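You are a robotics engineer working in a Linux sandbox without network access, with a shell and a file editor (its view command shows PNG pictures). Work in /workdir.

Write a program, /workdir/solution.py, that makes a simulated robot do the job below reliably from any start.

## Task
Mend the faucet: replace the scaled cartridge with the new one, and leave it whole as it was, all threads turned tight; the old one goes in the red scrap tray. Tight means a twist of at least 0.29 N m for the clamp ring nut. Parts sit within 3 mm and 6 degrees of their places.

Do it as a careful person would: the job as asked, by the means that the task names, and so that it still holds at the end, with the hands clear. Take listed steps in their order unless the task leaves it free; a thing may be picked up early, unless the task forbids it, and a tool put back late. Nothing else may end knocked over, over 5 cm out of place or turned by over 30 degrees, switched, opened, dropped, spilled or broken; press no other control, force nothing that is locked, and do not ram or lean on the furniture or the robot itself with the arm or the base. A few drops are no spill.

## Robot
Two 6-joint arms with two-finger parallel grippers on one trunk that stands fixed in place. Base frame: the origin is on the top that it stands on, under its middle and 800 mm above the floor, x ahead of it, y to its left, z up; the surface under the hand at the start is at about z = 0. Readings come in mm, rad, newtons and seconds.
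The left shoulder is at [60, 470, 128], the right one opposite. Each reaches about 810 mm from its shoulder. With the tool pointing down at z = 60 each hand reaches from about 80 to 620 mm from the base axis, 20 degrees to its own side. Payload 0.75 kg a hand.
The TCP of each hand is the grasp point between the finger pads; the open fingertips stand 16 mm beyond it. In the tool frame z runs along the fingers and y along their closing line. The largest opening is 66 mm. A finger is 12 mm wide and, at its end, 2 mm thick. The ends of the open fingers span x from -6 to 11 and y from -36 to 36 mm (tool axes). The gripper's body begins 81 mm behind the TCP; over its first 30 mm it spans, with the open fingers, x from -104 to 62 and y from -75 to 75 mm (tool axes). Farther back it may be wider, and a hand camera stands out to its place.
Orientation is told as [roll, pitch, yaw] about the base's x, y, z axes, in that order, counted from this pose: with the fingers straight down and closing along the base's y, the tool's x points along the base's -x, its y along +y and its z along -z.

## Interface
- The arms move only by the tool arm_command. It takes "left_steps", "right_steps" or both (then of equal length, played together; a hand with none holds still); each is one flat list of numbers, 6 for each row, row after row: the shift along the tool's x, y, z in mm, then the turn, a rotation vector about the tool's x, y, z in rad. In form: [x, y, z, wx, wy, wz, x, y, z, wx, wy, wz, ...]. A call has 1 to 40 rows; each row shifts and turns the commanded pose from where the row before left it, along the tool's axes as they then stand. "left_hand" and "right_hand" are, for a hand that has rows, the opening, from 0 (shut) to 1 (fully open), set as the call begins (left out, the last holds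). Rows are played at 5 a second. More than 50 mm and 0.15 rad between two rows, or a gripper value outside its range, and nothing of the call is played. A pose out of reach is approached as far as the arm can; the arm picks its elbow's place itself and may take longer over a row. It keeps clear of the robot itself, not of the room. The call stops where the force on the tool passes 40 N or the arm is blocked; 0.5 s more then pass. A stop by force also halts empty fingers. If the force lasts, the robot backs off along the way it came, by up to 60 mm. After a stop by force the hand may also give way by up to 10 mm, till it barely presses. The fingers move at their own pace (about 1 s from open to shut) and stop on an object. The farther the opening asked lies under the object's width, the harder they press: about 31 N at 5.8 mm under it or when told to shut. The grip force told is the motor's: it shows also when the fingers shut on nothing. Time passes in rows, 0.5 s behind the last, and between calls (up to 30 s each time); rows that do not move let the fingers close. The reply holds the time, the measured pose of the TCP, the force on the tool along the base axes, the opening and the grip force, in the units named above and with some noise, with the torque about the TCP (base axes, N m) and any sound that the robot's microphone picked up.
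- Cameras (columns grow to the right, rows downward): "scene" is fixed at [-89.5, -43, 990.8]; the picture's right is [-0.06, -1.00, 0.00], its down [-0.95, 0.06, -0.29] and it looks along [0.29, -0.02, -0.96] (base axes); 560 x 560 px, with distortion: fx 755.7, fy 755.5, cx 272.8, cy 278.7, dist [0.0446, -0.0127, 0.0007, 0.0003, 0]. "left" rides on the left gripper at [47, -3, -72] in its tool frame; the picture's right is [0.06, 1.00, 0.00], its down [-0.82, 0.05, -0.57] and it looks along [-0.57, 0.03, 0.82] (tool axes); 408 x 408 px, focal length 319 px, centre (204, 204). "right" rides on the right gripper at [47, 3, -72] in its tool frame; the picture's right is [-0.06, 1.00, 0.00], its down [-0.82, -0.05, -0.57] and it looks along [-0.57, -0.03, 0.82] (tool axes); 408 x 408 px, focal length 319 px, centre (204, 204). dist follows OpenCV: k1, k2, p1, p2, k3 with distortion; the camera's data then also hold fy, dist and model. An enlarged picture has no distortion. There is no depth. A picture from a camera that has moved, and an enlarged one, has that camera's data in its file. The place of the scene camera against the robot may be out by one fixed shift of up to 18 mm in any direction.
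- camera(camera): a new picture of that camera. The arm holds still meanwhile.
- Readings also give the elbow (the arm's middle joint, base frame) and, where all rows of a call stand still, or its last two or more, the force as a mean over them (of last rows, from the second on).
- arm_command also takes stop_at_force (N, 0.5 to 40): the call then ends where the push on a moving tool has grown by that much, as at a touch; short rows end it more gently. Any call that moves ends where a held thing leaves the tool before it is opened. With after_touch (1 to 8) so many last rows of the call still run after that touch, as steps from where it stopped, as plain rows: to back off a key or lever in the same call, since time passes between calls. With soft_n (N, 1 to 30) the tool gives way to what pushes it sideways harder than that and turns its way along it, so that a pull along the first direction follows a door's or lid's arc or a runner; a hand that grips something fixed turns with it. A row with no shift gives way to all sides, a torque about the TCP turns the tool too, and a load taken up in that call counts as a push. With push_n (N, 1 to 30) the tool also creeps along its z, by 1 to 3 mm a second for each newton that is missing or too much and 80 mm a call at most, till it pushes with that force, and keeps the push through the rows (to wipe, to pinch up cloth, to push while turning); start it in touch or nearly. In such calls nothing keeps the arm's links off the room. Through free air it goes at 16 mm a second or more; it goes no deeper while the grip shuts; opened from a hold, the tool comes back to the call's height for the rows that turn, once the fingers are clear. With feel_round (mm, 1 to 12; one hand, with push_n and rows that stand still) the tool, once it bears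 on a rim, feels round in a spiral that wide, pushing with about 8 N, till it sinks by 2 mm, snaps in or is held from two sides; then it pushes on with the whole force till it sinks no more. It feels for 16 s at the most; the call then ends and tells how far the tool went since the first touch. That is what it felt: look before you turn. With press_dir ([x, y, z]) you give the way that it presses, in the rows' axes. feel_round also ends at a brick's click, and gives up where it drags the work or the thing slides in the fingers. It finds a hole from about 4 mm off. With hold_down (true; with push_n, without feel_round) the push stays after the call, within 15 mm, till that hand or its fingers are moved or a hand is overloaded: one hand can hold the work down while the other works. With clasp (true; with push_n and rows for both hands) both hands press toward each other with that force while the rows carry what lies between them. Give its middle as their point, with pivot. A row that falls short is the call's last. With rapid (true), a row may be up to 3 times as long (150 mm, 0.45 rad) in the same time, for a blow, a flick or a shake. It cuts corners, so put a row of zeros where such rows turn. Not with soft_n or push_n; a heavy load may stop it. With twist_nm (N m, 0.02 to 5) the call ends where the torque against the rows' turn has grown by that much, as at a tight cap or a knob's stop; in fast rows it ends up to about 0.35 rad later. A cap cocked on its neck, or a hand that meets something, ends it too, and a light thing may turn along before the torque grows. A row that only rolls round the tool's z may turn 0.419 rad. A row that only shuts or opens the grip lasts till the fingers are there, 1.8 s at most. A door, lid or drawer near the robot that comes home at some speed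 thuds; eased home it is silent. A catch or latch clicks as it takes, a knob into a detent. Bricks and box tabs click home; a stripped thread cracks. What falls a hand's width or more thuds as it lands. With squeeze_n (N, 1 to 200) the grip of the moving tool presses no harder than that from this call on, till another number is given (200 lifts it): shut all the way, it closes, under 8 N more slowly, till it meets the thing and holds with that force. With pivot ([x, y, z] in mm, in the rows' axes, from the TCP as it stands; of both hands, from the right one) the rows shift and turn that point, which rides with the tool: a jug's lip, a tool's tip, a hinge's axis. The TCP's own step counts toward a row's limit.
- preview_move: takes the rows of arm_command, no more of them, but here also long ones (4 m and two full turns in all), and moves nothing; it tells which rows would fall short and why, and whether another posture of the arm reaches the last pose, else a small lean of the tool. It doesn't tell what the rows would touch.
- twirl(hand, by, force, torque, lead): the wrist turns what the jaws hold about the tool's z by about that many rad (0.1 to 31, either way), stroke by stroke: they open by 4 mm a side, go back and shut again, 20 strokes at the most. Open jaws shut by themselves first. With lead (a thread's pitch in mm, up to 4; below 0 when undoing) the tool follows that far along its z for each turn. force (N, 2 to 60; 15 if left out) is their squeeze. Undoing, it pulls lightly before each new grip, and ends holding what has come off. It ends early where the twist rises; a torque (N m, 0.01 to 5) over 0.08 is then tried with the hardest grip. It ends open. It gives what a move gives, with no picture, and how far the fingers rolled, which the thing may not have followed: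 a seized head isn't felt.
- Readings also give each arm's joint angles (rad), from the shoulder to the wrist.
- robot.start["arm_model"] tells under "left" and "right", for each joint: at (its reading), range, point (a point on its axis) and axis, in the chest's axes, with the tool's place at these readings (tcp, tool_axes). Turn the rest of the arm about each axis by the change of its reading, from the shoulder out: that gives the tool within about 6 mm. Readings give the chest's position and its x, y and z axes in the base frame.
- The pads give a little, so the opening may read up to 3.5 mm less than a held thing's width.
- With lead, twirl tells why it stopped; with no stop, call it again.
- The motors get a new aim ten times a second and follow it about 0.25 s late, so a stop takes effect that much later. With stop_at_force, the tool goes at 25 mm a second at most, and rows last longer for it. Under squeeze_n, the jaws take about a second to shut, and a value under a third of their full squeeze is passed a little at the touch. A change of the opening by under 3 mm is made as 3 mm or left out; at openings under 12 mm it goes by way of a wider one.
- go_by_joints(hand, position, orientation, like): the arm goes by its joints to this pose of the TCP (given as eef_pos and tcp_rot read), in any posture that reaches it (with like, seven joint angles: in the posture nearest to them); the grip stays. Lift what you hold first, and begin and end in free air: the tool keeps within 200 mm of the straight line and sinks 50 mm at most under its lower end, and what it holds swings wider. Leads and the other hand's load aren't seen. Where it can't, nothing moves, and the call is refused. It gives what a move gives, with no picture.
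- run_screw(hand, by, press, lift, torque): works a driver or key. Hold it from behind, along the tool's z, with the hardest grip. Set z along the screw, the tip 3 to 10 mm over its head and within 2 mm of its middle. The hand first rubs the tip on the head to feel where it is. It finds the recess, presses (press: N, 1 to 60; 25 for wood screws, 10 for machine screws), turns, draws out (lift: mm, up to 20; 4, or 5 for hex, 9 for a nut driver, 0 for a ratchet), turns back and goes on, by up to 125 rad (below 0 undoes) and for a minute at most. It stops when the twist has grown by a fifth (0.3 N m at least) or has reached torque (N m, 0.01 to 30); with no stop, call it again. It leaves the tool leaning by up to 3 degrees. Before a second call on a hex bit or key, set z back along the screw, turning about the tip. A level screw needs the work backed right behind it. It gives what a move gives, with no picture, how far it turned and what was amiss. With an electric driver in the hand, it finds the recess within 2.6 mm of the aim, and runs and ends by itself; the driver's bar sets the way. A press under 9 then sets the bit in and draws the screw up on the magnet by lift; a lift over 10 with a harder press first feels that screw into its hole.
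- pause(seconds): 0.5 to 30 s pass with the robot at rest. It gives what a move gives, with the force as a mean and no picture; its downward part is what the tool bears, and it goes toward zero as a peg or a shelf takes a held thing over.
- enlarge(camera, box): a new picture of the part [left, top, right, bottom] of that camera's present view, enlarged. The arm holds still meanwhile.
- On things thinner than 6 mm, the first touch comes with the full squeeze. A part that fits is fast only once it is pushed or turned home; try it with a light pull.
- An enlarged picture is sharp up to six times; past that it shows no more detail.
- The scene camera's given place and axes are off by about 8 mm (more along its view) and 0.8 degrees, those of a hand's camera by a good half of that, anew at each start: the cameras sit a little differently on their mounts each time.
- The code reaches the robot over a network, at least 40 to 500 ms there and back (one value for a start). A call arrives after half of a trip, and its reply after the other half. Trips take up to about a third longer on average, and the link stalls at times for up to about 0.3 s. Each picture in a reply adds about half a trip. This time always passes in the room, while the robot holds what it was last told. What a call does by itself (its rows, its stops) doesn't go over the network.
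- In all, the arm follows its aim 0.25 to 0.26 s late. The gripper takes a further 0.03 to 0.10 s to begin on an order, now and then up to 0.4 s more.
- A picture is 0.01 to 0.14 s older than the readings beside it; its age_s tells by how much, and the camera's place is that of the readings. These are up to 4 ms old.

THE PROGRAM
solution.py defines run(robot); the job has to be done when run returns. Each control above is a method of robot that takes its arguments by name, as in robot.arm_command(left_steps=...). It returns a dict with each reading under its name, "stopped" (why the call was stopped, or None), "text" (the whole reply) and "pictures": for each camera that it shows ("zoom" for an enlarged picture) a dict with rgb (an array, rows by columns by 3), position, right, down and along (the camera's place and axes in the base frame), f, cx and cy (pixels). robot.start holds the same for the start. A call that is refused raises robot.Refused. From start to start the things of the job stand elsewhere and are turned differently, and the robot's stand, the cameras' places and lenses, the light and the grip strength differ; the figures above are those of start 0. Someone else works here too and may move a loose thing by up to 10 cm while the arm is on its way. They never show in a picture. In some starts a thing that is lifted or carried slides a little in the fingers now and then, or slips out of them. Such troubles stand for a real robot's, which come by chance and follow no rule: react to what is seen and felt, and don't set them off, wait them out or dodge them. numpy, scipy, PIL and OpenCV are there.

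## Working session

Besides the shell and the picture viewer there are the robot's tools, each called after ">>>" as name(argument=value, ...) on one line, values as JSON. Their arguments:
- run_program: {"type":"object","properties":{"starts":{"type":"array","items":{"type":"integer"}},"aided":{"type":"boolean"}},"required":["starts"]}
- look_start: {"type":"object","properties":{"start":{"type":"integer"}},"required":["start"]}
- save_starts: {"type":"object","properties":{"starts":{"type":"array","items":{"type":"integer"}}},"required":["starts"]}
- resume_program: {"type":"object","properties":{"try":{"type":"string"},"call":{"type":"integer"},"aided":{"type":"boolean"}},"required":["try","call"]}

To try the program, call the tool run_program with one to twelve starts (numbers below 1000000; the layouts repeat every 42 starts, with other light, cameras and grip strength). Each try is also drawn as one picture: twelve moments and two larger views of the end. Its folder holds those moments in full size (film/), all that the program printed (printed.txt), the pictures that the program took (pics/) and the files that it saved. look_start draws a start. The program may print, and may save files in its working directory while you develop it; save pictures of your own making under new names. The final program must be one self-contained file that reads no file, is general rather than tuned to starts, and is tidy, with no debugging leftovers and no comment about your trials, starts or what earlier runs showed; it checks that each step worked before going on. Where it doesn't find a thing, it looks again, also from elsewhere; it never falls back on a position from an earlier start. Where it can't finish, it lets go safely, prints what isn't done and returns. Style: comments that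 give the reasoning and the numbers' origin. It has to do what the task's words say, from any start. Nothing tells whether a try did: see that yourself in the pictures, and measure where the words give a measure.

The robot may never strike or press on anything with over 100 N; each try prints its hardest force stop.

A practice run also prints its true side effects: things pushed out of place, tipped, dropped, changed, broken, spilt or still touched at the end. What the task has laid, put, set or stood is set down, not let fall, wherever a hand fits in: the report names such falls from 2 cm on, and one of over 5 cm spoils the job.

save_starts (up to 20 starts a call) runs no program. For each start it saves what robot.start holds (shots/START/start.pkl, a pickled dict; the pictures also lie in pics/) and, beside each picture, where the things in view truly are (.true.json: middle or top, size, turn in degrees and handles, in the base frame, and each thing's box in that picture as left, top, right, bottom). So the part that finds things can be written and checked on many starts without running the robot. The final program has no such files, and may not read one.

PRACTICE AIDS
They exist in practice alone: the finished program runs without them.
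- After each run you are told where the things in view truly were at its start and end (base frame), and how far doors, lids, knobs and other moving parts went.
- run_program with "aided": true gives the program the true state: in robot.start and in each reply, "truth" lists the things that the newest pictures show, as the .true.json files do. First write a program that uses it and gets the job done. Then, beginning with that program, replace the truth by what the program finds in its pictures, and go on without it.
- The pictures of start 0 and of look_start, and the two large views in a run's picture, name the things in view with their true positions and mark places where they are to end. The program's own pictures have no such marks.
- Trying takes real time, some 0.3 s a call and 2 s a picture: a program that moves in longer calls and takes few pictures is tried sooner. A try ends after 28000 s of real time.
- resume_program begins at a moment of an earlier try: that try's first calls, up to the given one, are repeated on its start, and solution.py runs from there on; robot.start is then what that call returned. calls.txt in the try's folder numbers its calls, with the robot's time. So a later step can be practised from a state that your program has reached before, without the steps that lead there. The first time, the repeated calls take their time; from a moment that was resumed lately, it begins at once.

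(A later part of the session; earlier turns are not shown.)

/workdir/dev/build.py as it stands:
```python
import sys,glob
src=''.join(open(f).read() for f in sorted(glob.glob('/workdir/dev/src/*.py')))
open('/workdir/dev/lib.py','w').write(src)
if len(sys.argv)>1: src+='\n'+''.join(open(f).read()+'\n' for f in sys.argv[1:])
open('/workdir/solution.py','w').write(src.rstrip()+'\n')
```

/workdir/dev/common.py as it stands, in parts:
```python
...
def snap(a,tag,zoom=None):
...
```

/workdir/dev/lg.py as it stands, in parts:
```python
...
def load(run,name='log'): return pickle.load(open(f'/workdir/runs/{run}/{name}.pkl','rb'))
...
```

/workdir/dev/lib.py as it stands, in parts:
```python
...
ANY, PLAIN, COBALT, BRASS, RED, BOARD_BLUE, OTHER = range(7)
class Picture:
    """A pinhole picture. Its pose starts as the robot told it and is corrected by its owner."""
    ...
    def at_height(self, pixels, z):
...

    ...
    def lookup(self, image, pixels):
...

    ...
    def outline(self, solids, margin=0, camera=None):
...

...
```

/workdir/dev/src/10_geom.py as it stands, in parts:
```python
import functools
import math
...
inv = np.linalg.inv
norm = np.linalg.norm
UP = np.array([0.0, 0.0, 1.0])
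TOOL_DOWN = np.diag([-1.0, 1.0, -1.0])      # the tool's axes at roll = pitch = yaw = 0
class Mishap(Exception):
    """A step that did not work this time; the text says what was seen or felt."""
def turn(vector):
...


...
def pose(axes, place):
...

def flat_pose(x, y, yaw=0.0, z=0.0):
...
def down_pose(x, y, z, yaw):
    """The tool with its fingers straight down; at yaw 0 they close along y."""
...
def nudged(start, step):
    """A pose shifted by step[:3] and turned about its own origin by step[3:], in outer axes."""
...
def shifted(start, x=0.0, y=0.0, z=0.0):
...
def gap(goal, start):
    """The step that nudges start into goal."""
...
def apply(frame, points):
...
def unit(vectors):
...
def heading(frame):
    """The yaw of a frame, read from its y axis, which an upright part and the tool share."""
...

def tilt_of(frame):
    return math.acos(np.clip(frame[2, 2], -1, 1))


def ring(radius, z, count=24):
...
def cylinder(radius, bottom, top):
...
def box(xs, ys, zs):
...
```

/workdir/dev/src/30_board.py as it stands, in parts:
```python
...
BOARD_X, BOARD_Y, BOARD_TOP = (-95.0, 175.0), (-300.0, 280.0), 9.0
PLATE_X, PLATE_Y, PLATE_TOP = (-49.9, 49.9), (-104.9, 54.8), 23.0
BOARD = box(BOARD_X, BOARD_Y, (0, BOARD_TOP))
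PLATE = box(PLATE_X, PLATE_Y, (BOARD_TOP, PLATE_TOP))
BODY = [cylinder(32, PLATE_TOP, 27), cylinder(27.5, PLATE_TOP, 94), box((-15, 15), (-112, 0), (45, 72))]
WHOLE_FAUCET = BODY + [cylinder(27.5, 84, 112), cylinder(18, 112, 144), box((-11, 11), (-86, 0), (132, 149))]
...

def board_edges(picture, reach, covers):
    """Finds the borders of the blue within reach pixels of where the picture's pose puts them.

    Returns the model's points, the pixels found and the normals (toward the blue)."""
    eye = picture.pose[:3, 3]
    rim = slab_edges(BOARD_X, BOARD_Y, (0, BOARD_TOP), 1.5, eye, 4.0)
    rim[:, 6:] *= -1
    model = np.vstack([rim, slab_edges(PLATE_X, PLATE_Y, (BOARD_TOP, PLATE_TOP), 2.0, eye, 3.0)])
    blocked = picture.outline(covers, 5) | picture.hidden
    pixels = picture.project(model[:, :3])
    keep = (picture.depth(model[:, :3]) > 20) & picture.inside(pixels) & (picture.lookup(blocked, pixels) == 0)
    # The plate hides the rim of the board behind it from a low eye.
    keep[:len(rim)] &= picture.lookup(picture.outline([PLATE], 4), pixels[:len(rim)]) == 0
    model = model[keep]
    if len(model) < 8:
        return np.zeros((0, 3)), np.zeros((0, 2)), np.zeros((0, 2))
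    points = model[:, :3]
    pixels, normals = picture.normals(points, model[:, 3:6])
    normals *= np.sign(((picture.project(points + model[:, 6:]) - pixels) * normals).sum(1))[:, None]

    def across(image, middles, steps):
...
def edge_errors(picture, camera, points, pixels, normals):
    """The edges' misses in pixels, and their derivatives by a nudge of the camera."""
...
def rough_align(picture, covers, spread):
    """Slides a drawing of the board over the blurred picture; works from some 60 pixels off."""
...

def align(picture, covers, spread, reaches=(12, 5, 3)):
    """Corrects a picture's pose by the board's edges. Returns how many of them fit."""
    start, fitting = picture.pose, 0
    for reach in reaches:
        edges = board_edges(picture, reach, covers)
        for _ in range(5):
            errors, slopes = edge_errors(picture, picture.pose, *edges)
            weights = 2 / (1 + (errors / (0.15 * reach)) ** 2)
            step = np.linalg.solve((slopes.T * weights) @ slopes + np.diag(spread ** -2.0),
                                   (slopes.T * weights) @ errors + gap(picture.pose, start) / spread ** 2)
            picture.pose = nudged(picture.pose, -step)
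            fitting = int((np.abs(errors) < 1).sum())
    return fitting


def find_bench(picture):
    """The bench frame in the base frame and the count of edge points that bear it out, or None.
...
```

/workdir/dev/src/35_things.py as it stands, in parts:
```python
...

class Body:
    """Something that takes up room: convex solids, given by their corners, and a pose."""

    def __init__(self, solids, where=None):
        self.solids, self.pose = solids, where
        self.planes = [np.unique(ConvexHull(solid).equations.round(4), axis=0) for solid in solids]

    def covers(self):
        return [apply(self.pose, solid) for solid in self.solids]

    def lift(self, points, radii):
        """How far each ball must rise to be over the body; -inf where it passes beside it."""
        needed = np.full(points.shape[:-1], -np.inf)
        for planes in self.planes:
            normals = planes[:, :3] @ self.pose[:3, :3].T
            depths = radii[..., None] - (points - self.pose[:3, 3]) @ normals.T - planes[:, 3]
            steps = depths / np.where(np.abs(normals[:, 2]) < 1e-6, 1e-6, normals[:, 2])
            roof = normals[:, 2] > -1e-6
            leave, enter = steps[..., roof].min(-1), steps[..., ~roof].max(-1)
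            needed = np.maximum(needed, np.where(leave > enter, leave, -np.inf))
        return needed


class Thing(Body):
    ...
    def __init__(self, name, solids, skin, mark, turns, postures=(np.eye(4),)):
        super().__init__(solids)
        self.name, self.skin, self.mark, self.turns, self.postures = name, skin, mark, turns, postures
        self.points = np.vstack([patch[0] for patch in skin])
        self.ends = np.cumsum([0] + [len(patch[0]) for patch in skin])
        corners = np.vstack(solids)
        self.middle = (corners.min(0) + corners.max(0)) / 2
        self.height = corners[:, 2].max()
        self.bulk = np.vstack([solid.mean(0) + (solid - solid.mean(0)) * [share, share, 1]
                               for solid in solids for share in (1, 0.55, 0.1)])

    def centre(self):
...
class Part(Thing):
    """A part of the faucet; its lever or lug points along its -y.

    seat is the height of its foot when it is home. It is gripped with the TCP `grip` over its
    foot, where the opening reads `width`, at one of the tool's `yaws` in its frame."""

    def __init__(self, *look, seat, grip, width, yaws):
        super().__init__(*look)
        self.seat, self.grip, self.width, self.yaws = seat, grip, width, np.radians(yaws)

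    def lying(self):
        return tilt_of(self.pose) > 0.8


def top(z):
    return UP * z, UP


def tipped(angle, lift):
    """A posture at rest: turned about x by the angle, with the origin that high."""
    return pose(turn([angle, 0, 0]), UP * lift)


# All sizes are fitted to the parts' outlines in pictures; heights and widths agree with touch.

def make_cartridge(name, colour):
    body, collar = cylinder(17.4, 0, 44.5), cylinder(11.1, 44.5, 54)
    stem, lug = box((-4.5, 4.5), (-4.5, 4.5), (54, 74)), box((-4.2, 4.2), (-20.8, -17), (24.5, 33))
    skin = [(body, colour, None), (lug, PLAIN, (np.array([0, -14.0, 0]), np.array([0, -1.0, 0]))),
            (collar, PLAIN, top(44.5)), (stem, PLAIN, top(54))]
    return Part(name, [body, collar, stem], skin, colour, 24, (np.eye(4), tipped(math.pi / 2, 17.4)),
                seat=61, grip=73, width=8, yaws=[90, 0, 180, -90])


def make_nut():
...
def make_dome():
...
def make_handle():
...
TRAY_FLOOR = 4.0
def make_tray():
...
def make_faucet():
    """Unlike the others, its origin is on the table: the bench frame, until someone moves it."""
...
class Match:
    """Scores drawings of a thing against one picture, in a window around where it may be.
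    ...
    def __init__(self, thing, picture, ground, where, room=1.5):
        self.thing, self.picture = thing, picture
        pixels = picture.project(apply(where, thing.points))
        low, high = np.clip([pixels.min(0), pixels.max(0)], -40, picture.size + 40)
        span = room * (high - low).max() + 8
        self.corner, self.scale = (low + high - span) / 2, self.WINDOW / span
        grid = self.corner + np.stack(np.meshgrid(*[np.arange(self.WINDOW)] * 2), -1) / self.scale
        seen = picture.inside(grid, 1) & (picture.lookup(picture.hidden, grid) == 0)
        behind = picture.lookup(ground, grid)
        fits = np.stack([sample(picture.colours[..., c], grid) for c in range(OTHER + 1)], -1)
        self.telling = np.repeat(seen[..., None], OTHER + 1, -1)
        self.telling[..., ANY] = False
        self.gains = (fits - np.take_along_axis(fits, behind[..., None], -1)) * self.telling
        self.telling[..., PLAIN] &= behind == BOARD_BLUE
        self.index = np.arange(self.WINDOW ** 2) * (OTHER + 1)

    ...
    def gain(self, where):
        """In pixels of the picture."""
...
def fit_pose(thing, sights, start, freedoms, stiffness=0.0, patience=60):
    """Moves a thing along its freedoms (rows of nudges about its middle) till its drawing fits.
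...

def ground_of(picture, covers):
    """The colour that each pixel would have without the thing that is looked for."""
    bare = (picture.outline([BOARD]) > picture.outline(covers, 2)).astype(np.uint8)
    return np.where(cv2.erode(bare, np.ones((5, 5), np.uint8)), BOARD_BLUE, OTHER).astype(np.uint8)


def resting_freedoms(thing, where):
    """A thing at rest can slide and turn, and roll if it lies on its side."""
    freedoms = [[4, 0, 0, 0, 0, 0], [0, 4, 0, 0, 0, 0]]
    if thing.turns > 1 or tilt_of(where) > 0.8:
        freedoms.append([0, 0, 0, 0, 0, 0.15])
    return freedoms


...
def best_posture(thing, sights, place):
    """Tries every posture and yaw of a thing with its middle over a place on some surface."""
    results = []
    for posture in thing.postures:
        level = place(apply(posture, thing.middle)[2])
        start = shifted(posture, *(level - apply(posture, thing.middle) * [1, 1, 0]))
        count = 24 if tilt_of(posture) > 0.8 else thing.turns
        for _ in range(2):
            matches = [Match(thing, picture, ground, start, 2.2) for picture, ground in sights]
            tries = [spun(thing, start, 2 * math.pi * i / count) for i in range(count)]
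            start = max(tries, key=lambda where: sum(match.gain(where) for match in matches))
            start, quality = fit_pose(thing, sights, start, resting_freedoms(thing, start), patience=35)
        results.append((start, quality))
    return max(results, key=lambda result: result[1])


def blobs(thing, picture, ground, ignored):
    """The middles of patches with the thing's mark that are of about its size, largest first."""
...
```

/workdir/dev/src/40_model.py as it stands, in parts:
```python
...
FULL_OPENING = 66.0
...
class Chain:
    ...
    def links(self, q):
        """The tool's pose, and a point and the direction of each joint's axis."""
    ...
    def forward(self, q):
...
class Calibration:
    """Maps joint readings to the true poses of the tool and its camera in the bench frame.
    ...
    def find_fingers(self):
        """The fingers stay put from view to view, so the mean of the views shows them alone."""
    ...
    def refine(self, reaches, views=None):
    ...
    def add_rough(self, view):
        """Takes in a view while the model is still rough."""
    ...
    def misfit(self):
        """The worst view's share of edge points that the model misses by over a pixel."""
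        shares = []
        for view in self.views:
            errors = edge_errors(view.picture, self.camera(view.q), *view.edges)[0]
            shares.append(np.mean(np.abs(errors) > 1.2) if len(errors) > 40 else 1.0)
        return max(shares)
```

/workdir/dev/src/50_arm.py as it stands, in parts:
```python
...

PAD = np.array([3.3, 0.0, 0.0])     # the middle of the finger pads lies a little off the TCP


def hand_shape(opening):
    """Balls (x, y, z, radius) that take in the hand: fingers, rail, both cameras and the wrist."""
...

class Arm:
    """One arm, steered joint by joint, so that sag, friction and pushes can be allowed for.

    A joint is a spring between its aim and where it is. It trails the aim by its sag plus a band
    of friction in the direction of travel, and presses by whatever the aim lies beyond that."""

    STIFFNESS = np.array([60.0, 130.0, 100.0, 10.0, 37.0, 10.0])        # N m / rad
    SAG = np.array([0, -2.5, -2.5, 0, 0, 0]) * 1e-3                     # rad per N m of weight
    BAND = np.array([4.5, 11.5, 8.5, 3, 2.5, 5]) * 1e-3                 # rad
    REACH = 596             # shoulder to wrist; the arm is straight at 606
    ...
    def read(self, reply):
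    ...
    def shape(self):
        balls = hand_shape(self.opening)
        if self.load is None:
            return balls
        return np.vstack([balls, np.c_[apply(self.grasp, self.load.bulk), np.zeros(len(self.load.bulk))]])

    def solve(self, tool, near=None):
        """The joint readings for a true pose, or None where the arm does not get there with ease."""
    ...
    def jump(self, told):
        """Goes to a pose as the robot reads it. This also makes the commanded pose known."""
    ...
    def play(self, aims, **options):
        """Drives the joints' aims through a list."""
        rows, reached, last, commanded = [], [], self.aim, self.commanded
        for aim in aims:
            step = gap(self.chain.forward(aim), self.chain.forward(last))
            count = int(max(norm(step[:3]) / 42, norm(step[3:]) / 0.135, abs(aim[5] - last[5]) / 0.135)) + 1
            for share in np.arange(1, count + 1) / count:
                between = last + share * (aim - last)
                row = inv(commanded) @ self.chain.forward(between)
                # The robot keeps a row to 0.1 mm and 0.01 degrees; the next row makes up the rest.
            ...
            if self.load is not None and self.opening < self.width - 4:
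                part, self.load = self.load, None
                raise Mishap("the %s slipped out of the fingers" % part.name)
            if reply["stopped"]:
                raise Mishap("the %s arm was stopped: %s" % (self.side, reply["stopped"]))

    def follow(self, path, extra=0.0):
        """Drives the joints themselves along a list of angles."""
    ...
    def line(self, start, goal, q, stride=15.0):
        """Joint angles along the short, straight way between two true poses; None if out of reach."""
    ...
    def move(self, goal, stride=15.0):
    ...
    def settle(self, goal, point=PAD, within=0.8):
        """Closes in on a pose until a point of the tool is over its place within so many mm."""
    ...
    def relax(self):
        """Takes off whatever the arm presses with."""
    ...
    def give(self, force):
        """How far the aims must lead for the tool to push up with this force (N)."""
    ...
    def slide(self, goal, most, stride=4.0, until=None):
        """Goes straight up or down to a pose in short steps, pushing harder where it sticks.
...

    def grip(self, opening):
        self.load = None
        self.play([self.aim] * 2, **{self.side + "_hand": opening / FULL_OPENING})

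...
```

```bash
cd /workdir && cut -c1-170 runs/023_start2/printed.txt | head -40; echo; cut -c1-150 runs/015_start2/printed.txt | tail -22; echo; cut -c1-150 runs/022_start2/printed.txt | head -24
```

```text
 406 spin       p[ -2.8  -3.1 103.3] tilt[-0.   0.2] yaw -137.7 w 48.0/32 F[ 1.8 -6.1 10.6] M[0.32 0.09 0.21] lag[ 2 -5  7 -3 -5 -5]  
0.17 0.15 -13.414896999202286 -138.94954744935578
0.23 0.22 -5.627358089720813 -141.0685232873864
0.25 0.22 -7.064802238919032 -142.66923365522103
0.38 0.24 -7.772885389998319 -144.32692292021574
0.36 0.31 -11.34428295573553 -145.87284701367625
0.39 0.38 -14.133171711686376 -147.36044033626612
0.52 0.44 -18.347753775906696 -148.8493904585176
0.54 0.45 -15.86707685644928 -150.62212351162037
0.57 0.51 -16.20798816946989 -152.33846612749687
0.61 0.48 -17.11762236875858 -153.9422186337898
0.69 0.55 -19.333259465990736 -155.5446717873739
0.74 0.68 -24.908428756691194 -156.9207400110836
 432 open       p[ -2.   -0.2 103.5] tilt[-0.1  0.2] yaw -157.0 w 66.0/0 F[-2.3  6.5 -1.3] M[-0.07  0.02 -0.01] lag[  0 -14  -9   1  -5   2]  
 433 go         p[ -0.9  -3.4 162.8] tilt[-0.1  0.1] yaw -158.2 w 66.0/0 F[-1.1  0.5 -4.6] M[-0.07 -0.07  0.14] lag[  3 -37  -9  -2   2  -2]  
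   T clamp ring nut {'centre': [200.0, 50.0, 98.0], 'size': [49.0, 49.0, 22.0], 'yaw': -178.0, 'tilt': 0, 'foot_top_z': [87.0, 109.0]}
   T faucet body {'centre': [200.0, 21.0, 52.0], 'size': [167.0, 100.0, 85.0], 'yaw': -90.0, 'tilt': 0, 'foot_top_z': [9.0, 94.0]}
checkpoint c17 after call 434
 435 go         p[111.1  58.8 163.5] tilt[-0.3  0.3] yaw -90.1 w 66.0/0 F[-5.8  6.6 -1.5] M[-0.01 -0.12 -0.11] lag[ -3  -7 -16  -2  -2   9]  
 436   mv       p[111.3  58.8  69.1] tilt[-0.2  0.3] yaw -89.8 w 66.0/0 F[0.  1.2 2.1] M[-0.06  0.06 -0.1 ] lag[-2 -8  1  0 -7  6]  
 443 go         p[111.2  57.6  69.4] tilt[-0.2  0. ] yaw -90.0 w 66.0/0 F[-0.6  1.3 -0.1] M[ 0.12  0.09 -0.02] lag[  1 -18  -7   2  -5  -3]  
 445   mv       p[111.1  59.5  29.8] tilt[-0.   0.2] yaw -90.2 w 66.0/0 F[ 0.6 -1.4  2.4] M[0.06 0.12 0.08] lag[ 1 -5 -3 -1 -5 -1]  
 449 go         p[111.5  58.2  29.8] tilt[ 0.1 -0.2] yaw -90.2 w 66.0/0 F[-1.9  4.6  0.4] M[ 0.05  0.03 -0.03] lag[  1 -13 -13  -1  -2  -1]  
 450 grip       p[111.7  57.8  29.9] tilt[ 0.1 -0.3] yaw -90.2 w 53.5/33 F[-2.4  2.6 -0.2] M[ 0.1   0.03 -0.02] lag[  1 -14 -12  -1  -2   0]  
   T dome cover {'centre': [312.0, 110.0, 27.0], 'size': [55.0, 55.0, 36.0], 'yaw': -90.0, 'tilt': 0, 'foot_top_z': [9.0, 45.0]}
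 452 go         p[111.3  60.4 174.3] tilt[0.1 0.3] yaw -90.2 w 53.5/34 F[ 1.1  0.4 -5.1] M[-0.1  -0.04 -0.08] lag[  2 -24 -25   1   4   0]  
 453 go         p[ -2.7  -3.1 174.8] tilt[0.  0.3] yaw -89.8 w 53.5/33 F[-2.8  9.6 -4.6] M[-0.08 -0.04 -0.08] lag[ -2  -6 -18   0  -2  -4]  
 454   mv       p[ -2.2  -4.8 165.4] tilt[ 0.1 -0.1] yaw -89.9 w 53.5/33 F[-0.1 -0.5  3.6] M[0.04 0.04 0.09] lag[-11  -7   3   5  -5 -14]  
 457 go         p[ -0.1  -2.9 165.1] tilt[0.5 0.5] yaw -90.4 w 53.5/32 F[ 0.6 -3.1  0.2] M[0.05 0.04 0.07] lag[ -5 -17  -6  -1  -4  -5]  
   T dome cover {'centre': [200.0, 52.0, 162.0], 'size': [55.0, 55.0, 36.0], 'yaw': -90.0, 'tilt': 1, 'foot_top_z': [143.0, 180.0]}
checkpoint c18 after call 458
 459 slide0     p[ -0.9  -3.7 160. ] tilt[ 0.2 -0. ] yaw -90.4 w 53.5/33 F[ 0.2 -1.4  3.3] M[ 0.14 -0.02 -0.02] lag[-6 -7 -1  3 -2  1]  
 460 slide0     p[ -0.9  -3.8 153.9] tilt[ 0.2 -0. ] yaw -90.3 w 53.5/33 F[ 0.3 -1.7  3.8] M[ 0.15 -0.05  0.  ] lag[-6 -6 -3  4  1 -1]  
 461 slide0     p[ -0.8  -4.  147.8] tilt[ 0.2 -0. ] yaw -90.4 w 53.5/33 F[-0.5 -1.5  3.6] M[0.13 0.04 0.02] lag[-6 -7 -2  4  1 -1]  
 462 slide0     p[ -0.7  -4.2 143. ] tilt[ 0.2 -0. ] yaw -90.4 w 53.5/33 F[ 0.1 -1.6  3.2] M[ 0.12 -0.04  0.05] lag[-6 -7  3  4 -4  1]  
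 463 slide0     p[ -0.6  -4.3 137.8] tilt[ 0.2 -0.1] yaw -90.3 w 53.5/33 F[-0.1 -1.6  3. ] M[ 0.15 -0.02  0.07] lag[-6 -7  2  3 -3  0]  
 464 slide0     p[ -1.   -3.  131.5] tilt[0.1 0.1] yaw -90.3 w 53.5/33 F[-0.1 -1.4  2.9] M[ 0.15 -0.06 -0.06] lag[-5 -6 -5  2  0  0]  
 465 slide0     p[ -1.   -3.6 129.8] tilt[ 0.2 -0.3] yaw -90.3 w 53.5/33 F[-0.2 -1.6  9.6] M[ 0.18 -0.19  0.01] lag[-5  1  2  1 -6  1]  
 466 slide0     p[ -0.   -4.1 124.4] tilt[ 0.2 -0.4] yaw -90.3 w 53.5/33 F[ 0.8 -3.9  4.4] M[ 0.11 -0.03 -0.02] lag[-4 -4 -3  2  5  1]  
 467 slide0     p[ -0.3  -4.  119. ] tilt[ 0.2 -0.3] yaw -90.3 w 53.5/33 F[ 1.3 -1.2  3.2] M[ 0.13 -0.04 -0.02] lag[-4 -5 -3  1  4  1]  

 173 11.43      p[  0.4  -1.7 110.4] tilt[-0.3  0.2] yaw -65.5 w 48.0/32 F[-1.2  7.2 -9.5] M[-0.28  0.21 -0.09] lag[  3 -31 -31   3  -7   1]  
 174 12.13      p[  1.2  -1.1 110.7] tilt[-0.2  0.4] yaw -25.6 w 48.0/32 F[-1.4  4.7 -6.8] M[-0.23  0.12 -0.13] lag[  0 -34 -26  -2 -11   3]  
 175 12.83      p[  1.6   0.1 110.8] tilt[-0.2  0.3] yaw 14.5 w 48.0/33 F[ 1.7 -8.2 -0.1] M[ 0.02  0.07 -0.17] lag[ -6 -37  -3  -3 -12   4]  
 176 13.53      p[  1.    1.3 111.1] tilt[-0.2 -0.1] yaw 54.8 w 48.0/32 F[  5.2 -12.4   1.2] M[ 0.4   0.33 -0.16] lag[ -4 -34  -5  -5  -4   1]  
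   nut [200.0, 50.0, 101.0] -35.0 0 [90.0, 112.0]
checkpoint c7_2 after call 177
 182   mv       p[ -2.3   0.7 110.1] tilt[-0.1 -0.2] yaw 134.2 w 60.0/0 F[ 3.1 -9.7  0. ] M[ 0.12 -0.03  0.08] lag[ -4 -28  -2   1   1 -16]  
 189 go         p[ -2.1   1.1 111.5] tilt[-0.1 -0. ] yaw 133.9 w 60.0/0 F[ 0.  -0.5 -0.1] M[ 0.17 -0.02  0.11] lag[  0 -17  -3   2  -7  -9]  
 190 grip       p[ -1.9   1.4 111.5] tilt[-0.2 -0. ] yaw 134.0 w 48.5/33 F[ 1.  -2.4  2.1] M[0.28 0.   0.02] lag[  2 -16  -5  -1  -7  -9]  
 191 14.23      p[ -2.7   0.1 111.9] tilt[ 0.  -0.2] yaw 174.0 w 48.5/33 F[ -3.6  11.3 -17.6] M[-0.21  0.14 -0.12] lag[  4 -30 -31  -2   2   6]  
 192 14.93      p[ -1.9  -1.4 112.1] tilt[-0.2  0.7] yaw -145.5 w 48.5/34 F[-4.7 14.6 -5.7] M[-0.48 -0.17 -0.15] lag[  4 -17 -18  -1 -11  -1]  
 193 15.63      p[ -1.   -2.2 112.9] tilt[0.1 0.4] yaw -105.5 w 48.5/33 F[ -1.1   3.8 -10.4] M[ 0.06  0.26 -0.11] lag[  1 -33 -26   3 -11  -3]  
 194 16.33      p[  0.6  -2.3 112.8] tilt[-0.2  0.1] yaw -65.6 w 48.5/32 F[ -4.3   9.7 -15.3] M[-0.15 -0.05 -0.18] lag[ -4 -33 -30   4  -5   4]  
 195 17.03      p[  1.8  -1.2 113.1] tilt[-0.3  0.4] yaw -25.5 w 48.5/33 F[ 2.2 -6.7 -2.9] M[ 0.03  0.11 -0.16] lag[ -4 -36  -4  -3 -13   2]  
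 196 17.73      p[  2.    0.4 113.3] tilt[-0.4  0.5] yaw 14.7 w 48.5/33 F[  1.7 -10.3  -2.9] M[ 0.35  0.12 -0.21] lag[ -5 -39   1  -3 -17   1]  
 197 18.43      p[  1.2   1.5 113.7] tilt[-0.3  0.4] yaw 54.9 w 48.5/33 F[ 2.1 -9.6 -1.9] M[ 0.32  0.1  -0.21] lag[ -5 -39   2  -3 -15  -1]  
   nut [200.0, 50.0, 102.0] -114.0 0 [91.0, 113.0]
checkpoint c7_3 after call 198
 203   mv       p[ -1.9   0.7 115. ] tilt[-0.2 -0.1] yaw 134.3 w 59.5/0 F[ 1.7 -3.6 -1.1] M[-0.08  0.03  0.08] lag[ -3 -29   3   0  -6 -15]  
 208 go         p[ -2.5   1.7 115.2] tilt[-0.2  0.1] yaw 134.1 w 59.5/0 F[-0.4  0.6 -1.1] M[-0.16  0.02  0.02] lag[  0 -17  -4  -3  -1 -12]  
 209 grip       p[ -2.6   2.7 115.1] tilt[-0.4  0.4] yaw 134.0 w 48.0/33 F[-2.   2.7  0.1] M[-0.14  0.17  0.03] lag[  1 -17  -5  -4  -4  -9]  
checkpoint c7 after call 209

 384 regrip     p[  0.1   2.9 105.7] tilt[-0.7 -0.1] yaw 85.9 w 48.5/33 F[-0.5  2.6  0.6] M[-0.03 -0.01  0.1 ] lag[  5 -18 -11  -1  -5  -3]  
 386 spin       p[ -3.1   1.  103.8] tilt[ 0.4 -0.2] yaw 159.2 w 48.5/33 F[ 2.4 -5.8  1.4] M[-0.19  0.07  0.09] lag[  1 -15  -2   0   7  -7]  
   T clamp ring nut {'centre': [200.0, 50.0, 100.0], 'size': [49.0, 49.0, 22.0], 'yaw': -15.0, 'tilt': 0, 'foot_top_z': [89.0, 111.0]}
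 395 regrip     p[ -0.    3.  105.3] tilt[-0.5 -0.2] yaw 86.0 w 48.5/33 F[0.4 0.4 0.8] M[-0.07 -0.29  0.12] lag[  3 -14 -13   2   4  -7]  
 397 spin       p[ -3.2   1.  103.4] tilt[ 0.4 -0. ] yaw 159.2 w 48.5/32 F[  3.9 -12.3   2.3] M[0.3  0.07 0.12] lag[  1 -17   1   0   8  -7]  
   T clamp ring nut {'centre': [200.0, 50.0, 99.0], 'size': [49.0, 49.0, 22.0], 'yaw': 59.0, 'tilt': 0, 'foot_top_z': [88.0, 110.0]}
 405 regrip     p[  0.2   3.2 105.2] tilt[-0.3 -0.1] yaw 86.5 w 48.5/32 F[0.2 1.2 0.3] M[-0.03 -0.02  0.01] lag[  3 -15 -13   4  -5   1]  
checkpoint c16 after call 405
 406 spin       p[  0.9   3.1 104.8] tilt[-0.2 -0.1] yaw 71.9 w 48.5/33 F[-0.5  1.9  0.3] M[-0.08  0.31  0.22] lag[  6 -10 -10  -8   0  -8]  
 407 spin       p[  1.    3.  104.7] tilt[-0.   0.1] yaw 69.6 w 48.5/33 F[-3.1  8.7  2.9] M[-0.09  0.21  0.16] lag[  5   0 -16  -4   2 -10]  
 408 spin       p[  1.9   2.5 104.7] tilt[0.1 0.3] yaw 54.9 w 48.2/33 F[-1.6  6.   2.9] M[-0.15 -0.02  0.12] lag[  4  -4 -11  -1  -3  -6]  
 409 spin       p[  2.6   2.  104.8] tilt[-0.   0.1] yaw 40.9 w 48.2/33 F[-2.2  3.6 -5.9] M[ 0.   -0.15  0.16] lag[ -4 -24 -14   3  -5  -9]  
 410 spin       p[  2.8   1.2 104.4] tilt[-0.1  0.2] yaw 26.5 w 48.2/33 F[-4.8  9.9  2.5] M[-0.26 -0.26  0.11] lag[ -4  -4 -12   1  -6  -8]  
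 411 spin       p[  3.3   0.4 104.3] tilt[-0.1 -0. ] yaw 12.2 w 48.2/33 F[-2.3  5.1  5.4] M[0.28 0.02 0.12] lag[ -3  -2 -16   0  -1  -6]  
 412 spin       p[  3.2  -0.4 104.2] tilt[0.  0.3] yaw -2.4 w 48.2/33 F[-2.8  7.9  2.2] M[0.04 0.03 0.19] lag[  4  -6 -11  -2  -3  -5]  
 413 spin       p[  3.   -1.  104.2] tilt[0.1 0. ] yaw -16.4 w 48.2/32 F[ 0.8 -0.1 -5.3] M[0.2  0.07 0.17] lag[  4 -24 -17   4   0 -10]  
 414 spin       p[  2.3  -2.  104.5] tilt[-0.  -0.1] yaw -30.9 w 48.2/32 F[ 0.4  0.8 -5.6] M[ 0.06 -0.03  0.19] lag[  4 -23 -17   1   6  -7]  
 415 spin       p[  1.8  -2.5 104.5] tilt[-0.  -0.2] yaw -45.1 w 48.0/32 F[-2.3  7.3 -8. ] M[-0.37  0.12  0.2 ] lag[  4 -22 -19   0   7  -8]  
 416 spin       p[  1.6  -2.9 104.3] tilt[-0.  -0.2] yaw -59.8 w 48.0/32 F[-1.4  2.6 -7.5] M[-0.38  0.15  0.2 ] lag[  5 -22 -20  -6   9  -2]  
 417 spin       p[  0.8  -3.3 104.3] tilt[-0.1 -0.3] yaw -73.8 w 48.0/32 F[-1.7  2.6 -8.6] M[-0.36  0.17  0.21] lag[  5 -22 -20  -7   9  -6]  
 418 spin       p[ -0.1  -3.4 104.2] tilt[-0.1 -0.2] yaw -88.1 w 48.0/32 F[-0.8  2.5 -9.6] M[-0.28  0.17  0.2 ] lag[  5 -23 -19  -6   8  -8]  
 419 spin       p[ -0.7  -3.1 104.1] tilt[-0. -0.] yaw -102.5 w 48.0/32 F[-1.4  2.3 -6.6] M[-0.2   0.18  0.19] lag[  4 -23 -18  -5   6  -7]  
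 420 spin       p[ -1.5  -3.  103.9] tilt[0.  0.1] yaw -116.8 w 48.0/32 F[ 2.6 -9.4  0.9] M[0.21 0.33 0.15] lag[  4 -25   2  -3   4  -9]  
 421 spin       p[ -2.   -2.5 104. ] tilt[0.  0.2] yaw -131.3 w 48.0/32 F[ 2.  -5.1 -0.8] M[0.16 0.22 0.12] lag[  4 -25   3  -3   2  -6]  
```

```bash
cd /workdir && python3 - <<'E'
import re
def sub(path, old, new, count=1):
    s=open(path).read()
    assert old in s, (path, old)
    open(path,'w').write(s.replace(old,new,count))
B='dev/src/30_board.py'
sub(B,'''BODY = [cylinder(32, PLATE_TOP, 27), cylinder(27.5, PLATE_TOP, 94), box((-15, 15), (-112, 0), (45, 72))]''',
'''BODY = [cylinder(32, PLATE_TOP, 27), cylinder(27.5, PLATE_TOP, 84), cylinder(21.5, 84, 94),
        box((-15, 15), (-112, 0), (45, 72))]''')
sub(B,'def board_edges(picture, reach, covers):','def board_edges(picture, reach, covers, with_rim=True):')
sub(B,'''    keep[:len(rim)] &= picture.lookup(picture.outline([PLATE], 4), pixels[:len(rim)]) == 0''',
'''    keep[:len(rim)] &= with_rim & (picture.lookup(picture.outline([PLATE], 4), pixels[:len(rim)]) == 0)''')
sub(B,'def align(picture, covers, spread, reaches=(12, 5, 3)):','def align(picture, covers, spread, reaches=(12, 5, 3), with_rim=True):')
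sub(B,'        edges = board_edges(picture, reach, covers)\n','        edges = board_edges(picture, reach, covers, with_rim)\n')
T='dev/src/35_things.py'
sub(T,'''        needed = np.full(points.shape[:-1], -np.inf)
        for planes in self.planes:
            normals = planes[:, :3] @ self.pose[:3, :3].T
            depths = radii[..., None] - (points - self.pose[:3, 3]) @ normals.T - planes[:, 3]
            steps = depths / np.where(np.abs(normals[:, 2]) < 1e-6, 1e-6, normals[:, 2])
            roof = normals[:, 2] > -1e-6
            leave, enter = steps[..., roof].min(-1), steps[..., ~roof].max(-1)
            needed = np.maximum(needed, np.where(leave > enter, leave, -np.inf))
        return needed
''','''        needed, radii = np.full(points.shape[:-1], -np.inf), np.broadcast_to(radii, points.shape[:-1])
        for planes, corners in zip(self.planes, self.covers()):
            outside = np.maximum(corners.min(0) - points, points - corners.max(0))[..., :2].max(-1)
            near = outside < radii
            normals = planes[:, :3] @ self.pose[:3, :3].T
            depths = radii[near][:, None] - (points[near] - self.pose[:3, 3]) @ normals.T - planes[:, 3]
            steps = depths / np.where(np.abs(normals[:, 2]) < 1e-6, 1e-6, normals[:, 2])
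            roof = normals[:, 2] > -1e-6
            leave, enter = steps[:, roof].min(1), steps[:, ~roof].max(1)
            needed[near] = np.maximum(needed[near], np.where(leave > enter, leave, -np.inf))
        return needed
''')
sub(T,'''        self.points = np.vstack([patch[0] for patch in skin])
''','''        self.lost = True        # while it is, the pose only tells where it was last seen
        self.points = np.vstack([patch[0] for patch in skin])
''')
sub(T,'''    seat is the height of its foot when it is home. It is gripped with the TCP `grip` over its
    foot, where the opening reads `width`, at one of the tool's `yaws` in its frame."""

    def __init__(self, *look, seat, grip, width, yaws):
        super().__init__(*look)
        self.seat, self.grip, self.width, self.yaws = seat, grip, width, np.radians(yaws)

    def lying(self):
        return tilt_of(self.pose) > 0.8
''','''    seat is the height of its foot when it is home. It is gripped with the TCP `grip` over its
    foot, where the opening reads `width`, at one of the tool's `yaws` in its frame and with one
    of the `leans` about the closing line, which lengthen the arm's reach."""

    def __init__(self, *look, seat, grip, width, yaws, leans=(0,)):
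        super().__init__(*look)
        self.seat, self.grip, self.width, self.yaws, self.leans = seat, grip, width, yaws, leans

    def grasps(self, where):
        """The tool's poses in the part's frame, with the opening that each reads."""
        if lies(where):     # round its body; leaning so that a quarter turn can stand it up
            body = self.solids[0]
            base, height, width = inv(self.postures[-1][:3, :3]), 0.6 * body[:, 2].max(), np.ptp(body[:, 0])
            yaws, leans = (90, -90), (0, 30, -30, 45, -45, 55, -55)
        else:
            base, height, width, yaws, leans = np.eye(3), self.grip - PAD[2], self.width, self.yaws, self.leans
        return [(pose(base @ turn([0, 0, yaw]) @ TOOL_DOWN @ turn([0, lean, 0]), UP * height) @ pose(np.eye(3), -PAD),
                 width) for yaw in np.radians(yaws) for lean in np.radians(leans)]


def lies(where):
    return tilt_of(where) > 0.8
''')
sub(T,'''seat=61, grip=73, width=8, yaws=[90, 0, 180, -90])''','''seat=61, grip=73, width=8, yaws=[90, 0, 180, -90], leans=(0, 12, -12, 24, -24))''')
sub(T,'''self.telling[..., PLAIN] &= behind == BOARD_BLUE''','''self.telling[..., PLAIN] &= behind != OTHER''')
sub(T,'''def ground_of(picture, covers):
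    """The colour that each pixel would have without the thing that is looked for."""
    bare = (picture.outline([BOARD]) > picture.outline(covers, 2)).astype(np.uint8)
    return np.where(cv2.erode(bare, np.ones((5, 5), np.uint8)), BOARD_BLUE, OTHER).astype(np.uint8)
''','''def ground_of(picture, covers, reds):
    """The colour that each pixel would have without the thing that is looked for."""
    ground, kernel = np.full(picture.blue.shape, OTHER, np.uint8), np.ones((5, 5), np.uint8)
    for solids, hiding, colour in (([BOARD], covers + reds, BOARD_BLUE), (reds, covers, RED)):
        bare = (picture.outline(solids) > picture.outline(hiding, 2)).astype(np.uint8)
        ground[cv2.erode(bare, kernel) > 0] = colour
    return ground
''')
sub(T,'if thing.turns > 1 or tilt_of(where) > 0.8:','if thing.turns > 1 or lies(where):')
sub(T,'count = 24 if tilt_of(posture) > 0.8 else thing.turns','count = 24 if lies(posture) else thing.turns')
sub(T,'''class Body:
''','''PAD = np.array([3.3, 0.0, 8.0])     # the middle of the fingers' contact, in the tool's frame


class Body:
''')
A='dev/src/50_arm.py'
sub(A,'''PAD = np.array([3.3, 0.0, 0.0])     # the middle of the finger pads lies a little off the TCP


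''','')
M='dev/src/40_model.py'
sub(M,'''        """The worst view's share of edge points that the model misses by over a pixel."""
        shares = []
        for view in self.views:
            errors = edge_errors(view.picture, self.camera(view.q), *view.edges)[0]
            shares.append(np.mean(np.abs(errors) > 1.2) if len(errors) > 40 else 1.0)
        return max(shares)
''','''        """The share of all edge points that the model misses by over a pixel."""
        errors = np.concatenate([edge_errors(view.picture, self.camera(view.q), *view.edges)[0] for view in self.views])
        return np.mean(np.abs(errors) > 1.2) if len(errors) > 400 else 1.0
''')
E
cat > dev/src/55_workplace.py <<'E'


# ---------------------------------------------------------------------------------------------
# The workplace: what stands where, and the ways of the hands through it
# ---------------------------------------------------------------------------------------------

# Table and board are drawn low, since fingertips may come closer to them than to other things.
SURFACES = [box((-700, 700), (-900, 900), (-50, -4)), box(BOARD_X, BOARD_Y, (0, BOARD_TOP - 4))]
# The leaflet leans behind the board; beside it and past the board's ends stand other people's things.
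CLUTTER = [np.vstack([box([186], (-250, 250), [0]), box([380], (-250, 250), (0, 265))]),
           box((205, 600), (250, 900), (0, 150)), box((205, 600), (-900, -250), (0, 150)),
           box((0, 205), (400, 900), (0, 150)), box((0, 205), (-900, -400), (0, 150))]
LEVER_REST = box((95, 125), (-107, -99), (BOARD_TOP, 26))       # a block on the board
HANDLE_AT_REST = flat_pose(110, -30, 0, BOARD_TOP)              # there the handle lies level
# The robot's camera pole, in the base frame.
POLE = [cylinder(50, 0, 35), cylinder(35, 35, 95), np.vstack([ring(17, 95), ring(17, 500) - [40, 0, 0]])]

# Places (x, y toward the arm's own side, z, yaw from its natural one) for calibrating an arm:
# spread in yaw to tell the camera's mount from the wrist's offsets, and high while it is rough.
VIEWPOINTS = [(0, 70, 215, 0), (-20, 30, 205, 0.9), (20, 30, 205, -0.9), (0, 0, 195, 2.2), (0, 0, 195, -2.2),
              (60, 130, 150, 0.3), (0, 30, 185, 0)]

Plan = collections.namedtuple("Plan", "arm grasp width target")


def hover_over(tool):
    """From 55 mm back the open fingers are clear of a part and the camera sees all of it."""
    return tool @ pose(np.eye(3), [0, 0, -55])


def opened(width):
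    """An opening that leaves 11 mm on either side of a part."""
    return min(FULL_OPENING, width + 22)


def first(items):
    return next(iter(items), None)


class Workplace:
    """Keeps track of the things on the table, and moves the hands without touching them."""

    def __init__(self, robot):
        self.robot = robot
        self.arms = [Arm(robot, "left"), Arm(robot, "right")]
        self.faucet, self.tray = make_faucet(), make_tray()
        self.handle, self.dome, self.nut = make_handle(), make_dome(), make_nut()
        self.old, self.new = make_cartridge("scaled cartridge", PLAIN), make_cartridge("new cartridge", COBALT)
        self.things = [self.faucet, self.tray, self.handle, self.dome, self.nut, self.old, self.new]
        self.mounted = [self.old, self.nut, self.dome, self.handle]
        self.faucet.pose, self.faucet.lost = np.eye(4), False
        for part in self.mounted:
            part.pose, part.lost = self.seat_of(part), False
        self.surfaces, self.rest = Body(SURFACES, np.eye(4)), Body([LEVER_REST], np.eye(4))
        self.clutter, self.pole = Body(CLUTTER, np.eye(4)), Body(POLE)
        self.overhead_pose = None

    def seat_of(self, part):
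        return shifted(self.faucet.pose, z=part.seat)

    def known(self, *others):
        return [thing for thing in self.things if not thing.lost and thing not in others]

    def obstacles(self, *others):
        return [self.surfaces, self.rest, self.clutter, self.pole] + self.known(*others)

    def level(self, point):
        """The height of whatever a thing would stand on there."""
        supports = [(self.tray, (-46, 46), (-51, 51), BOARD_TOP + TRAY_FLOOR),
                    (self.faucet, PLATE_X, PLATE_Y, PLATE_TOP), (self.surfaces, BOARD_X, BOARD_Y, BOARD_TOP)]
        for body, xs, ys, height in supports:
            if body is self.surfaces or not body.lost:
                x, y, _ = apply(inv(body.pose), point)
                if xs[0] < x < xs[1] and ys[0] < y < ys[1]:
                    return height
        return 0.0

    # Setting up

    def park(self, arm):
        """Takes a hand to the side, out of the other's way and the overhead camera's view."""
        if not arm.parked:
            aside = down_pose(260, 430 * arm.sign, 290, -arm.sign * math.pi / 2)
            if arm.model is not None:
                self.go(arm, inv(arm.model.bench()) @ aside)
                aside = arm.chain.forward(arm.q)
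            arm.jump(aside)
            arm.parked = True

    def find_board(self):
        """The bench frame in the base frame, as the overhead camera or else a hand's camera has it."""
        for arm in self.arms:
            self.park(arm)
        for arm in [None] + self.arms:
            if arm is not None:
                arm.jump(down_pose(230, 150 * arm.sign, 320, -arm.sign * math.pi / 2))
                arm.parked = False
            camera = "scene" if arm is None else arm.side
            found = find_bench(Picture(self.robot.camera(camera=camera)["pictures"][camera]))
            if arm is not None:
                self.park(arm)
            if found is not None and found[1] > 100:
                return found[0]
        raise Mishap("the work board is not in view")

    def calibrate(self, arm, bench):
        arm.model = model = Calibration(arm.chain, arm.mount, bench)
        for x, y, z, yaw in VIEWPOINTS:
            goals = (down_pose(x, arm.sign * (y + aside), z, arm.sign * (yaw - math.pi / 2)) for aside in range(0, 400, 20))
            goal = first(goal for goal in goals if arm.solve(shifted(goal, z=20)) is not None)
            if goal is None:
                raise Mishap("the board is out of the %s arm's reach" % arm.side)
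            self.travel(arm, goal)
            model.add_rough(arm.view(WHOLE_FAUCET))
            if len(model.views) == 3:
                model.find_fingers()
        model.refine((12, 6))
        model.find_fingers()
        model.refine((4, 3, 3))
        if model.misfit() > 0.3:
            raise Mishap("the %s camera's pictures do not agree with one another" % arm.side)
        self.pole.pose = inv(model.bench())

    # Ways

    def is_clear(self, tool, opening, bodies):
        balls = hand_shape(opening)
        return all(body.lift(apply(tool, balls[:, :3]), balls[:, 3] + 4).max() <= 0 for body in bodies)

    def route(self, arm, start, q, goal, shape, load):
        """Joint angles up from start, across just over everything, and down to goal; or None.

        A load is carried low. An empty hand keeps over the height of a cartridge, in case one
        stands where it is not known to. The way bends aside where the arm cannot reach high enough."""
        end = arm.solve(goal)
        if end is None:
            return None
        chord = goal[:3, 3] - start[:3, 3]
        length = norm(chord[:2])
        shares = np.linspace(0, 1, int(max(length / 14, np.abs(end - q).max() / 0.12)) + 2)
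        # The wrist turns evenly, so it never has to pass the end of its range.
        axes = np.array([arm.model.tool(q + share * (end - q))[:3, :3] for share in shares])
        offsets = shape[:, :3] @ axes.transpose(0, 2, 1)
        for bend in (0, 70, -70, 140, -140) if length > 40 else (0,):
            places = start[:3, 3] + np.outer(shares, chord) + np.outer(np.sin(math.pi * shares) * bend, unit(np.cross(chord, UP)))
            lifts = [body.lift(places[:, None] + offsets, shape[:, 3] + 16).max(1) for body in self.obstacles(load)]
            heights = places[:, 2] + np.maximum(np.max(lifts, 0), 0)
            if load is None and length > 40:
                heights = np.maximum(heights, 120)
            # No dips, and slopes of at most 1.5, since the soft arm cuts corners.
            heights = np.minimum(np.maximum.accumulate(heights), np.maximum.accumulate(heights[::-1])[::-1])
            apart = np.maximum(np.abs(shares[:, None] - shares) - shares[1], 0) * max(length, 14 * len(shares))
            places[:, 2] = (heights - 1.5 * apart).max(1)
            stops = [start] + [pose(*stop) for stop in zip(axes, places)] + [goal]
            path = [q]
            for here, there in zip(stops, stops[1:]):
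                leg = arm.line(here, there, path[-1], 12.0 if here is start or there is goal else 30.0)
                if leg is None or np.abs(leg[0] - path[-1]).max() > 0.6:
                    break
                path += leg
            else:
                return path[1:]
        return None

    def go(self, arm, goal):
        path = self.route(arm, arm.tool(), arm.q, goal, arm.shape(), arm.load)
        if path is None:
            raise Mishap("the %s arm has no way to where it should go" % arm.side)
        arm.follow(path)

    def travel(self, arm, goal):
        """Goes somewhere over the table, with the other hand out of the way."""
        for other in self.arms:
            if other is not arm:
                self.park(other)
        self.go(arm, goal)

    def spots(self, part, posture):
        """Poses for a part on free places of the board: roomy ones first, then those near the faucet."""
        middle = apply(posture, part.middle)
        size = norm((apply(posture, np.vstack(part.solids)) - middle)[:, :2], axis=1).max()
        grid = box(np.arange(BOARD_X[0] + size + 15, BOARD_X[1] - size - 15, 20),
                   np.arange(BOARD_Y[0] + size + 15, BOARD_Y[1] - size - 15, 20), [BOARD_TOP])
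        bodies = self.known(part) + [self.rest] + [Body(self.handle.solids, HANDLE_AT_REST)] * (part is not self.handle)
        room = sum(np.all([np.isinf(body.lift(grid, size + space)) for body in bodies], 0) * 1 for space in (12, 28, 45))
        order = np.argsort(norm(grid - self.faucet.pose[:3, 3], axis=1) - 70 * room)
        for x, y, z in grid[order[room[order] > 0]]:
            for yaw in np.radians([0, 30, -30, 60, -60, 90, -90, 120, -120, 150, -150, 180]):
                yield flat_pose(x, y, bearing(part.pose) + yaw, z) @ shifted(posture, -middle[0], -middle[1])

    def plans(self, part, start, targets):
        """The easiest arm and grasp for taking a part from start to each target that has one."""
        bodies, options = self.obstacles(part), []
        holder = first(arm for arm in self.arms if arm.load is part and start is part.pose)
        if holder is not None:
            options.append((holder, inv(holder.grasp), holder.width, holder.q))
        for arm in self.arms if holder is None else ():
            for grasp, width in part.grasps(start):
                tool = start @ grasp
                q = arm.solve(tool)
                if (q is not None and arm.solve(hover_over(tool), q) is not None and self.is_clear(tool, opened(width), bodies)
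                        and self.is_clear(hover_over(tool), FULL_OPENING, bodies)):
                    options.append((arm, grasp, width, q))
        for target in targets:
            priced = []
            for arm, grasp, width, q in options:
                tool = target @ grasp
                end = arm.solve(tool) if tool[2, 2] < -0.47 else None       # leaning 62 degrees at most
                if end is not None:
                    priced.append((arm.effort(q) + arm.effort(end), Plan(arm, grasp, width, target), q))
            for _, plan, q in sorted(priced, key=lambda item: item[0]):
                shape = loaded_shape(plan.width, part, inv(plan.grasp))
                if (self.is_clear(target @ plan.grasp, opened(plan.width), bodies)
                        and self.route(plan.arm, start @ plan.grasp, q, target @ plan.grasp, shape, part)):
                    yield plan
                    break

    # Looking

    def covers(self, *others):
        return [solid for body in self.known(*others) + [self.rest] for solid in body.covers()]

    def sight(self, picture, thing):
        reds = [apply(self.tray.pose, self.tray.points)] if self.tray in self.known(thing) else []
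        return picture, ground_of(picture, self.covers(thing, self.tray), reds)

    def overhead(self):
        """A picture from the fixed camera, set by the board's edges."""
        for arm in self.arms:
            self.park(arm)
        picture = Picture(self.robot.camera(camera="scene")["pictures"]["scene"])
        picture.pose = self.pole.pose @ picture.pose
        spread = np.array([25, 25, 20, 0.03, 0.03, 0.03])
        rough_align(picture, self.covers(self.faucet) + BODY, spread)
        align(picture, self.covers(self.faucet) + BODY, spread)
        return picture

    def survey(self, near):
        """Pictures of the whole work area, from overhead and then from the hands, nearest first."""
        yield self.overhead()
        places = box((-130, 40), (-260, -130, 0, 130, 260), [200])
        for x, y, z in places[np.argsort(norm(places - near, axis=1))]:
            for arm in self.arms:
                goal = down_pose(x, y + 60 * arm.sign, z, -arm.sign * math.pi / 2)
                if arm.load is None and arm.solve(goal) is not None and self.is_clear(goal, FULL_OPENING, self.obstacles()):
                    self.travel(arm, goal)
                    yield arm.view().picture
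                    break

    def spot(self, thing, picture):
        """Looks for a lost thing all over one picture."""
        sight, results = self.sight(picture, thing), []
        ignored = self.covers(thing, self.tray, self.faucet) + self.clutter.covers()
        for pixel in blobs(thing, *sight, ignored):
            def place(height):
                level = self.level(picture.at_height(pixel, BOARD_TOP + height))
                return picture.at_height(pixel, level + height) - UP * height

            results.append(best_posture(thing, [sight], place))
        where, quality = max(results, key=lambda result: result[1], default=(None, 0))
        if quality > 0.5:
            thing.pose, thing.lost = where, False
        return not thing.lost

    def search(self, thing):
        near = np.zeros(3) if thing.pose is None else thing.pose[:3, 3]
        if not any(self.spot(thing, picture) for picture in self.survey(near)):
            raise Mishap("the %s is nowhere to be seen" % thing.name)

    def confirm(self, thing, picture):
        """Corrects a resting thing's pose by a picture. Returns whether it is still about there."""
        freedoms = resting_freedoms(thing, thing.pose)
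        if thing in (self.old, self.new) and not lies(thing.pose):
            freedoms = freedoms[:2]         # one picture need not show the lug
        where, quality = fit_pose(thing, [self.sight(picture, thing)], thing.pose, freedoms)
        step = gap(where, thing.pose)
        if quality > 0.55:
            thing.pose = where
        else:
            thing.lost = True
            self.spot(thing, picture)
        return quality > 0.55 and norm(step[:3]) < 8 and norm(step[3:]) < 0.2

    def confirm_faucet(self, picture):
        """The faucet stands loose, so its plate's edges are checked before each step on it."""
        camera, before = picture.pose, self.faucet.pose
        covers = [apply(inv(before), solid) for solid in self.covers(self.faucet)] + BODY
        picture.pose = inv(before) @ camera
        fitting = align(picture, covers, np.array([2, 2, 1e-3, 1e-6, 1e-6, 0.02]), (10, 4, 3), with_rim=False)
        found, picture.pose = camera @ inv(picture.pose), camera
        if fitting < 25:
            return False
        self.faucet.pose = flat_pose(found[0, 3], found[1, 3], heading(found))
        for part in self.mounted:
            part.pose = self.faucet.pose @ inv(before) @ part.pose
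        return norm(gap(found, before)[:3]) < 8

    def find_lug(self, arm):
        """Looks at the standing new cartridge from all round, since its lug must meet the slot."""
        part, sights = self.new, []
        x, y, z = apply(part.pose, UP * (part.grip + 45))
        for yaw in (2.1, 0, -2.1):
            goal = down_pose(x, y, z, yaw - arm.sign * math.pi / 2)
            if arm.solve(goal) is not None and self.is_clear(goal, FULL_OPENING, self.obstacles()):
                self.travel(arm, goal)
                sights.append(self.sight(arm.view().picture, part))
        matches = [Match(part, *sight, part.pose) for sight in sights]
        tries = [part.pose @ flat_pose(0, 0, yaw) for yaw in np.radians(np.arange(0, 360, 7.5))]
        start = max(tries, key=lambda where: sum(match.gain(where) for match in matches))
        where, quality = fit_pose(part, sights, start, resting_freedoms(part, start))
        if quality < 0.5:
            part.lost = True
            raise Mishap("the new cartridge is no longer where it stood")
        part.pose = where

    def confirm_grasp(self, arm, picture):
        """Finds how the part sits in the fingers: between the pads it can slide and swing."""
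        part, tool = arm.load, arm.tool()
        x, y, z = tool[:3, :3].T
        still = np.zeros(3)
        freedoms = [np.r_[3 * x, still], np.r_[3 * z, still], np.r_[still, 0.06 * y]]
        if part is self.handle:
            freedoms.append(np.r_[still, 0.06 * z])
        where, quality = fit_pose(part, [self.sight(picture, part)], part.pose, freedoms, 0.002)
        step = gap(where, part.pose)
        if quality > 0.6 and (norm(step[:3]) > 2.5 or norm(step[3:]) > 0.07):
            part.pose, arm.grasp = where, inv(tool) @ where
E
cat > dev/src/60_job.py <<'E'


# ---------------------------------------------------------------------------------------------
# The job
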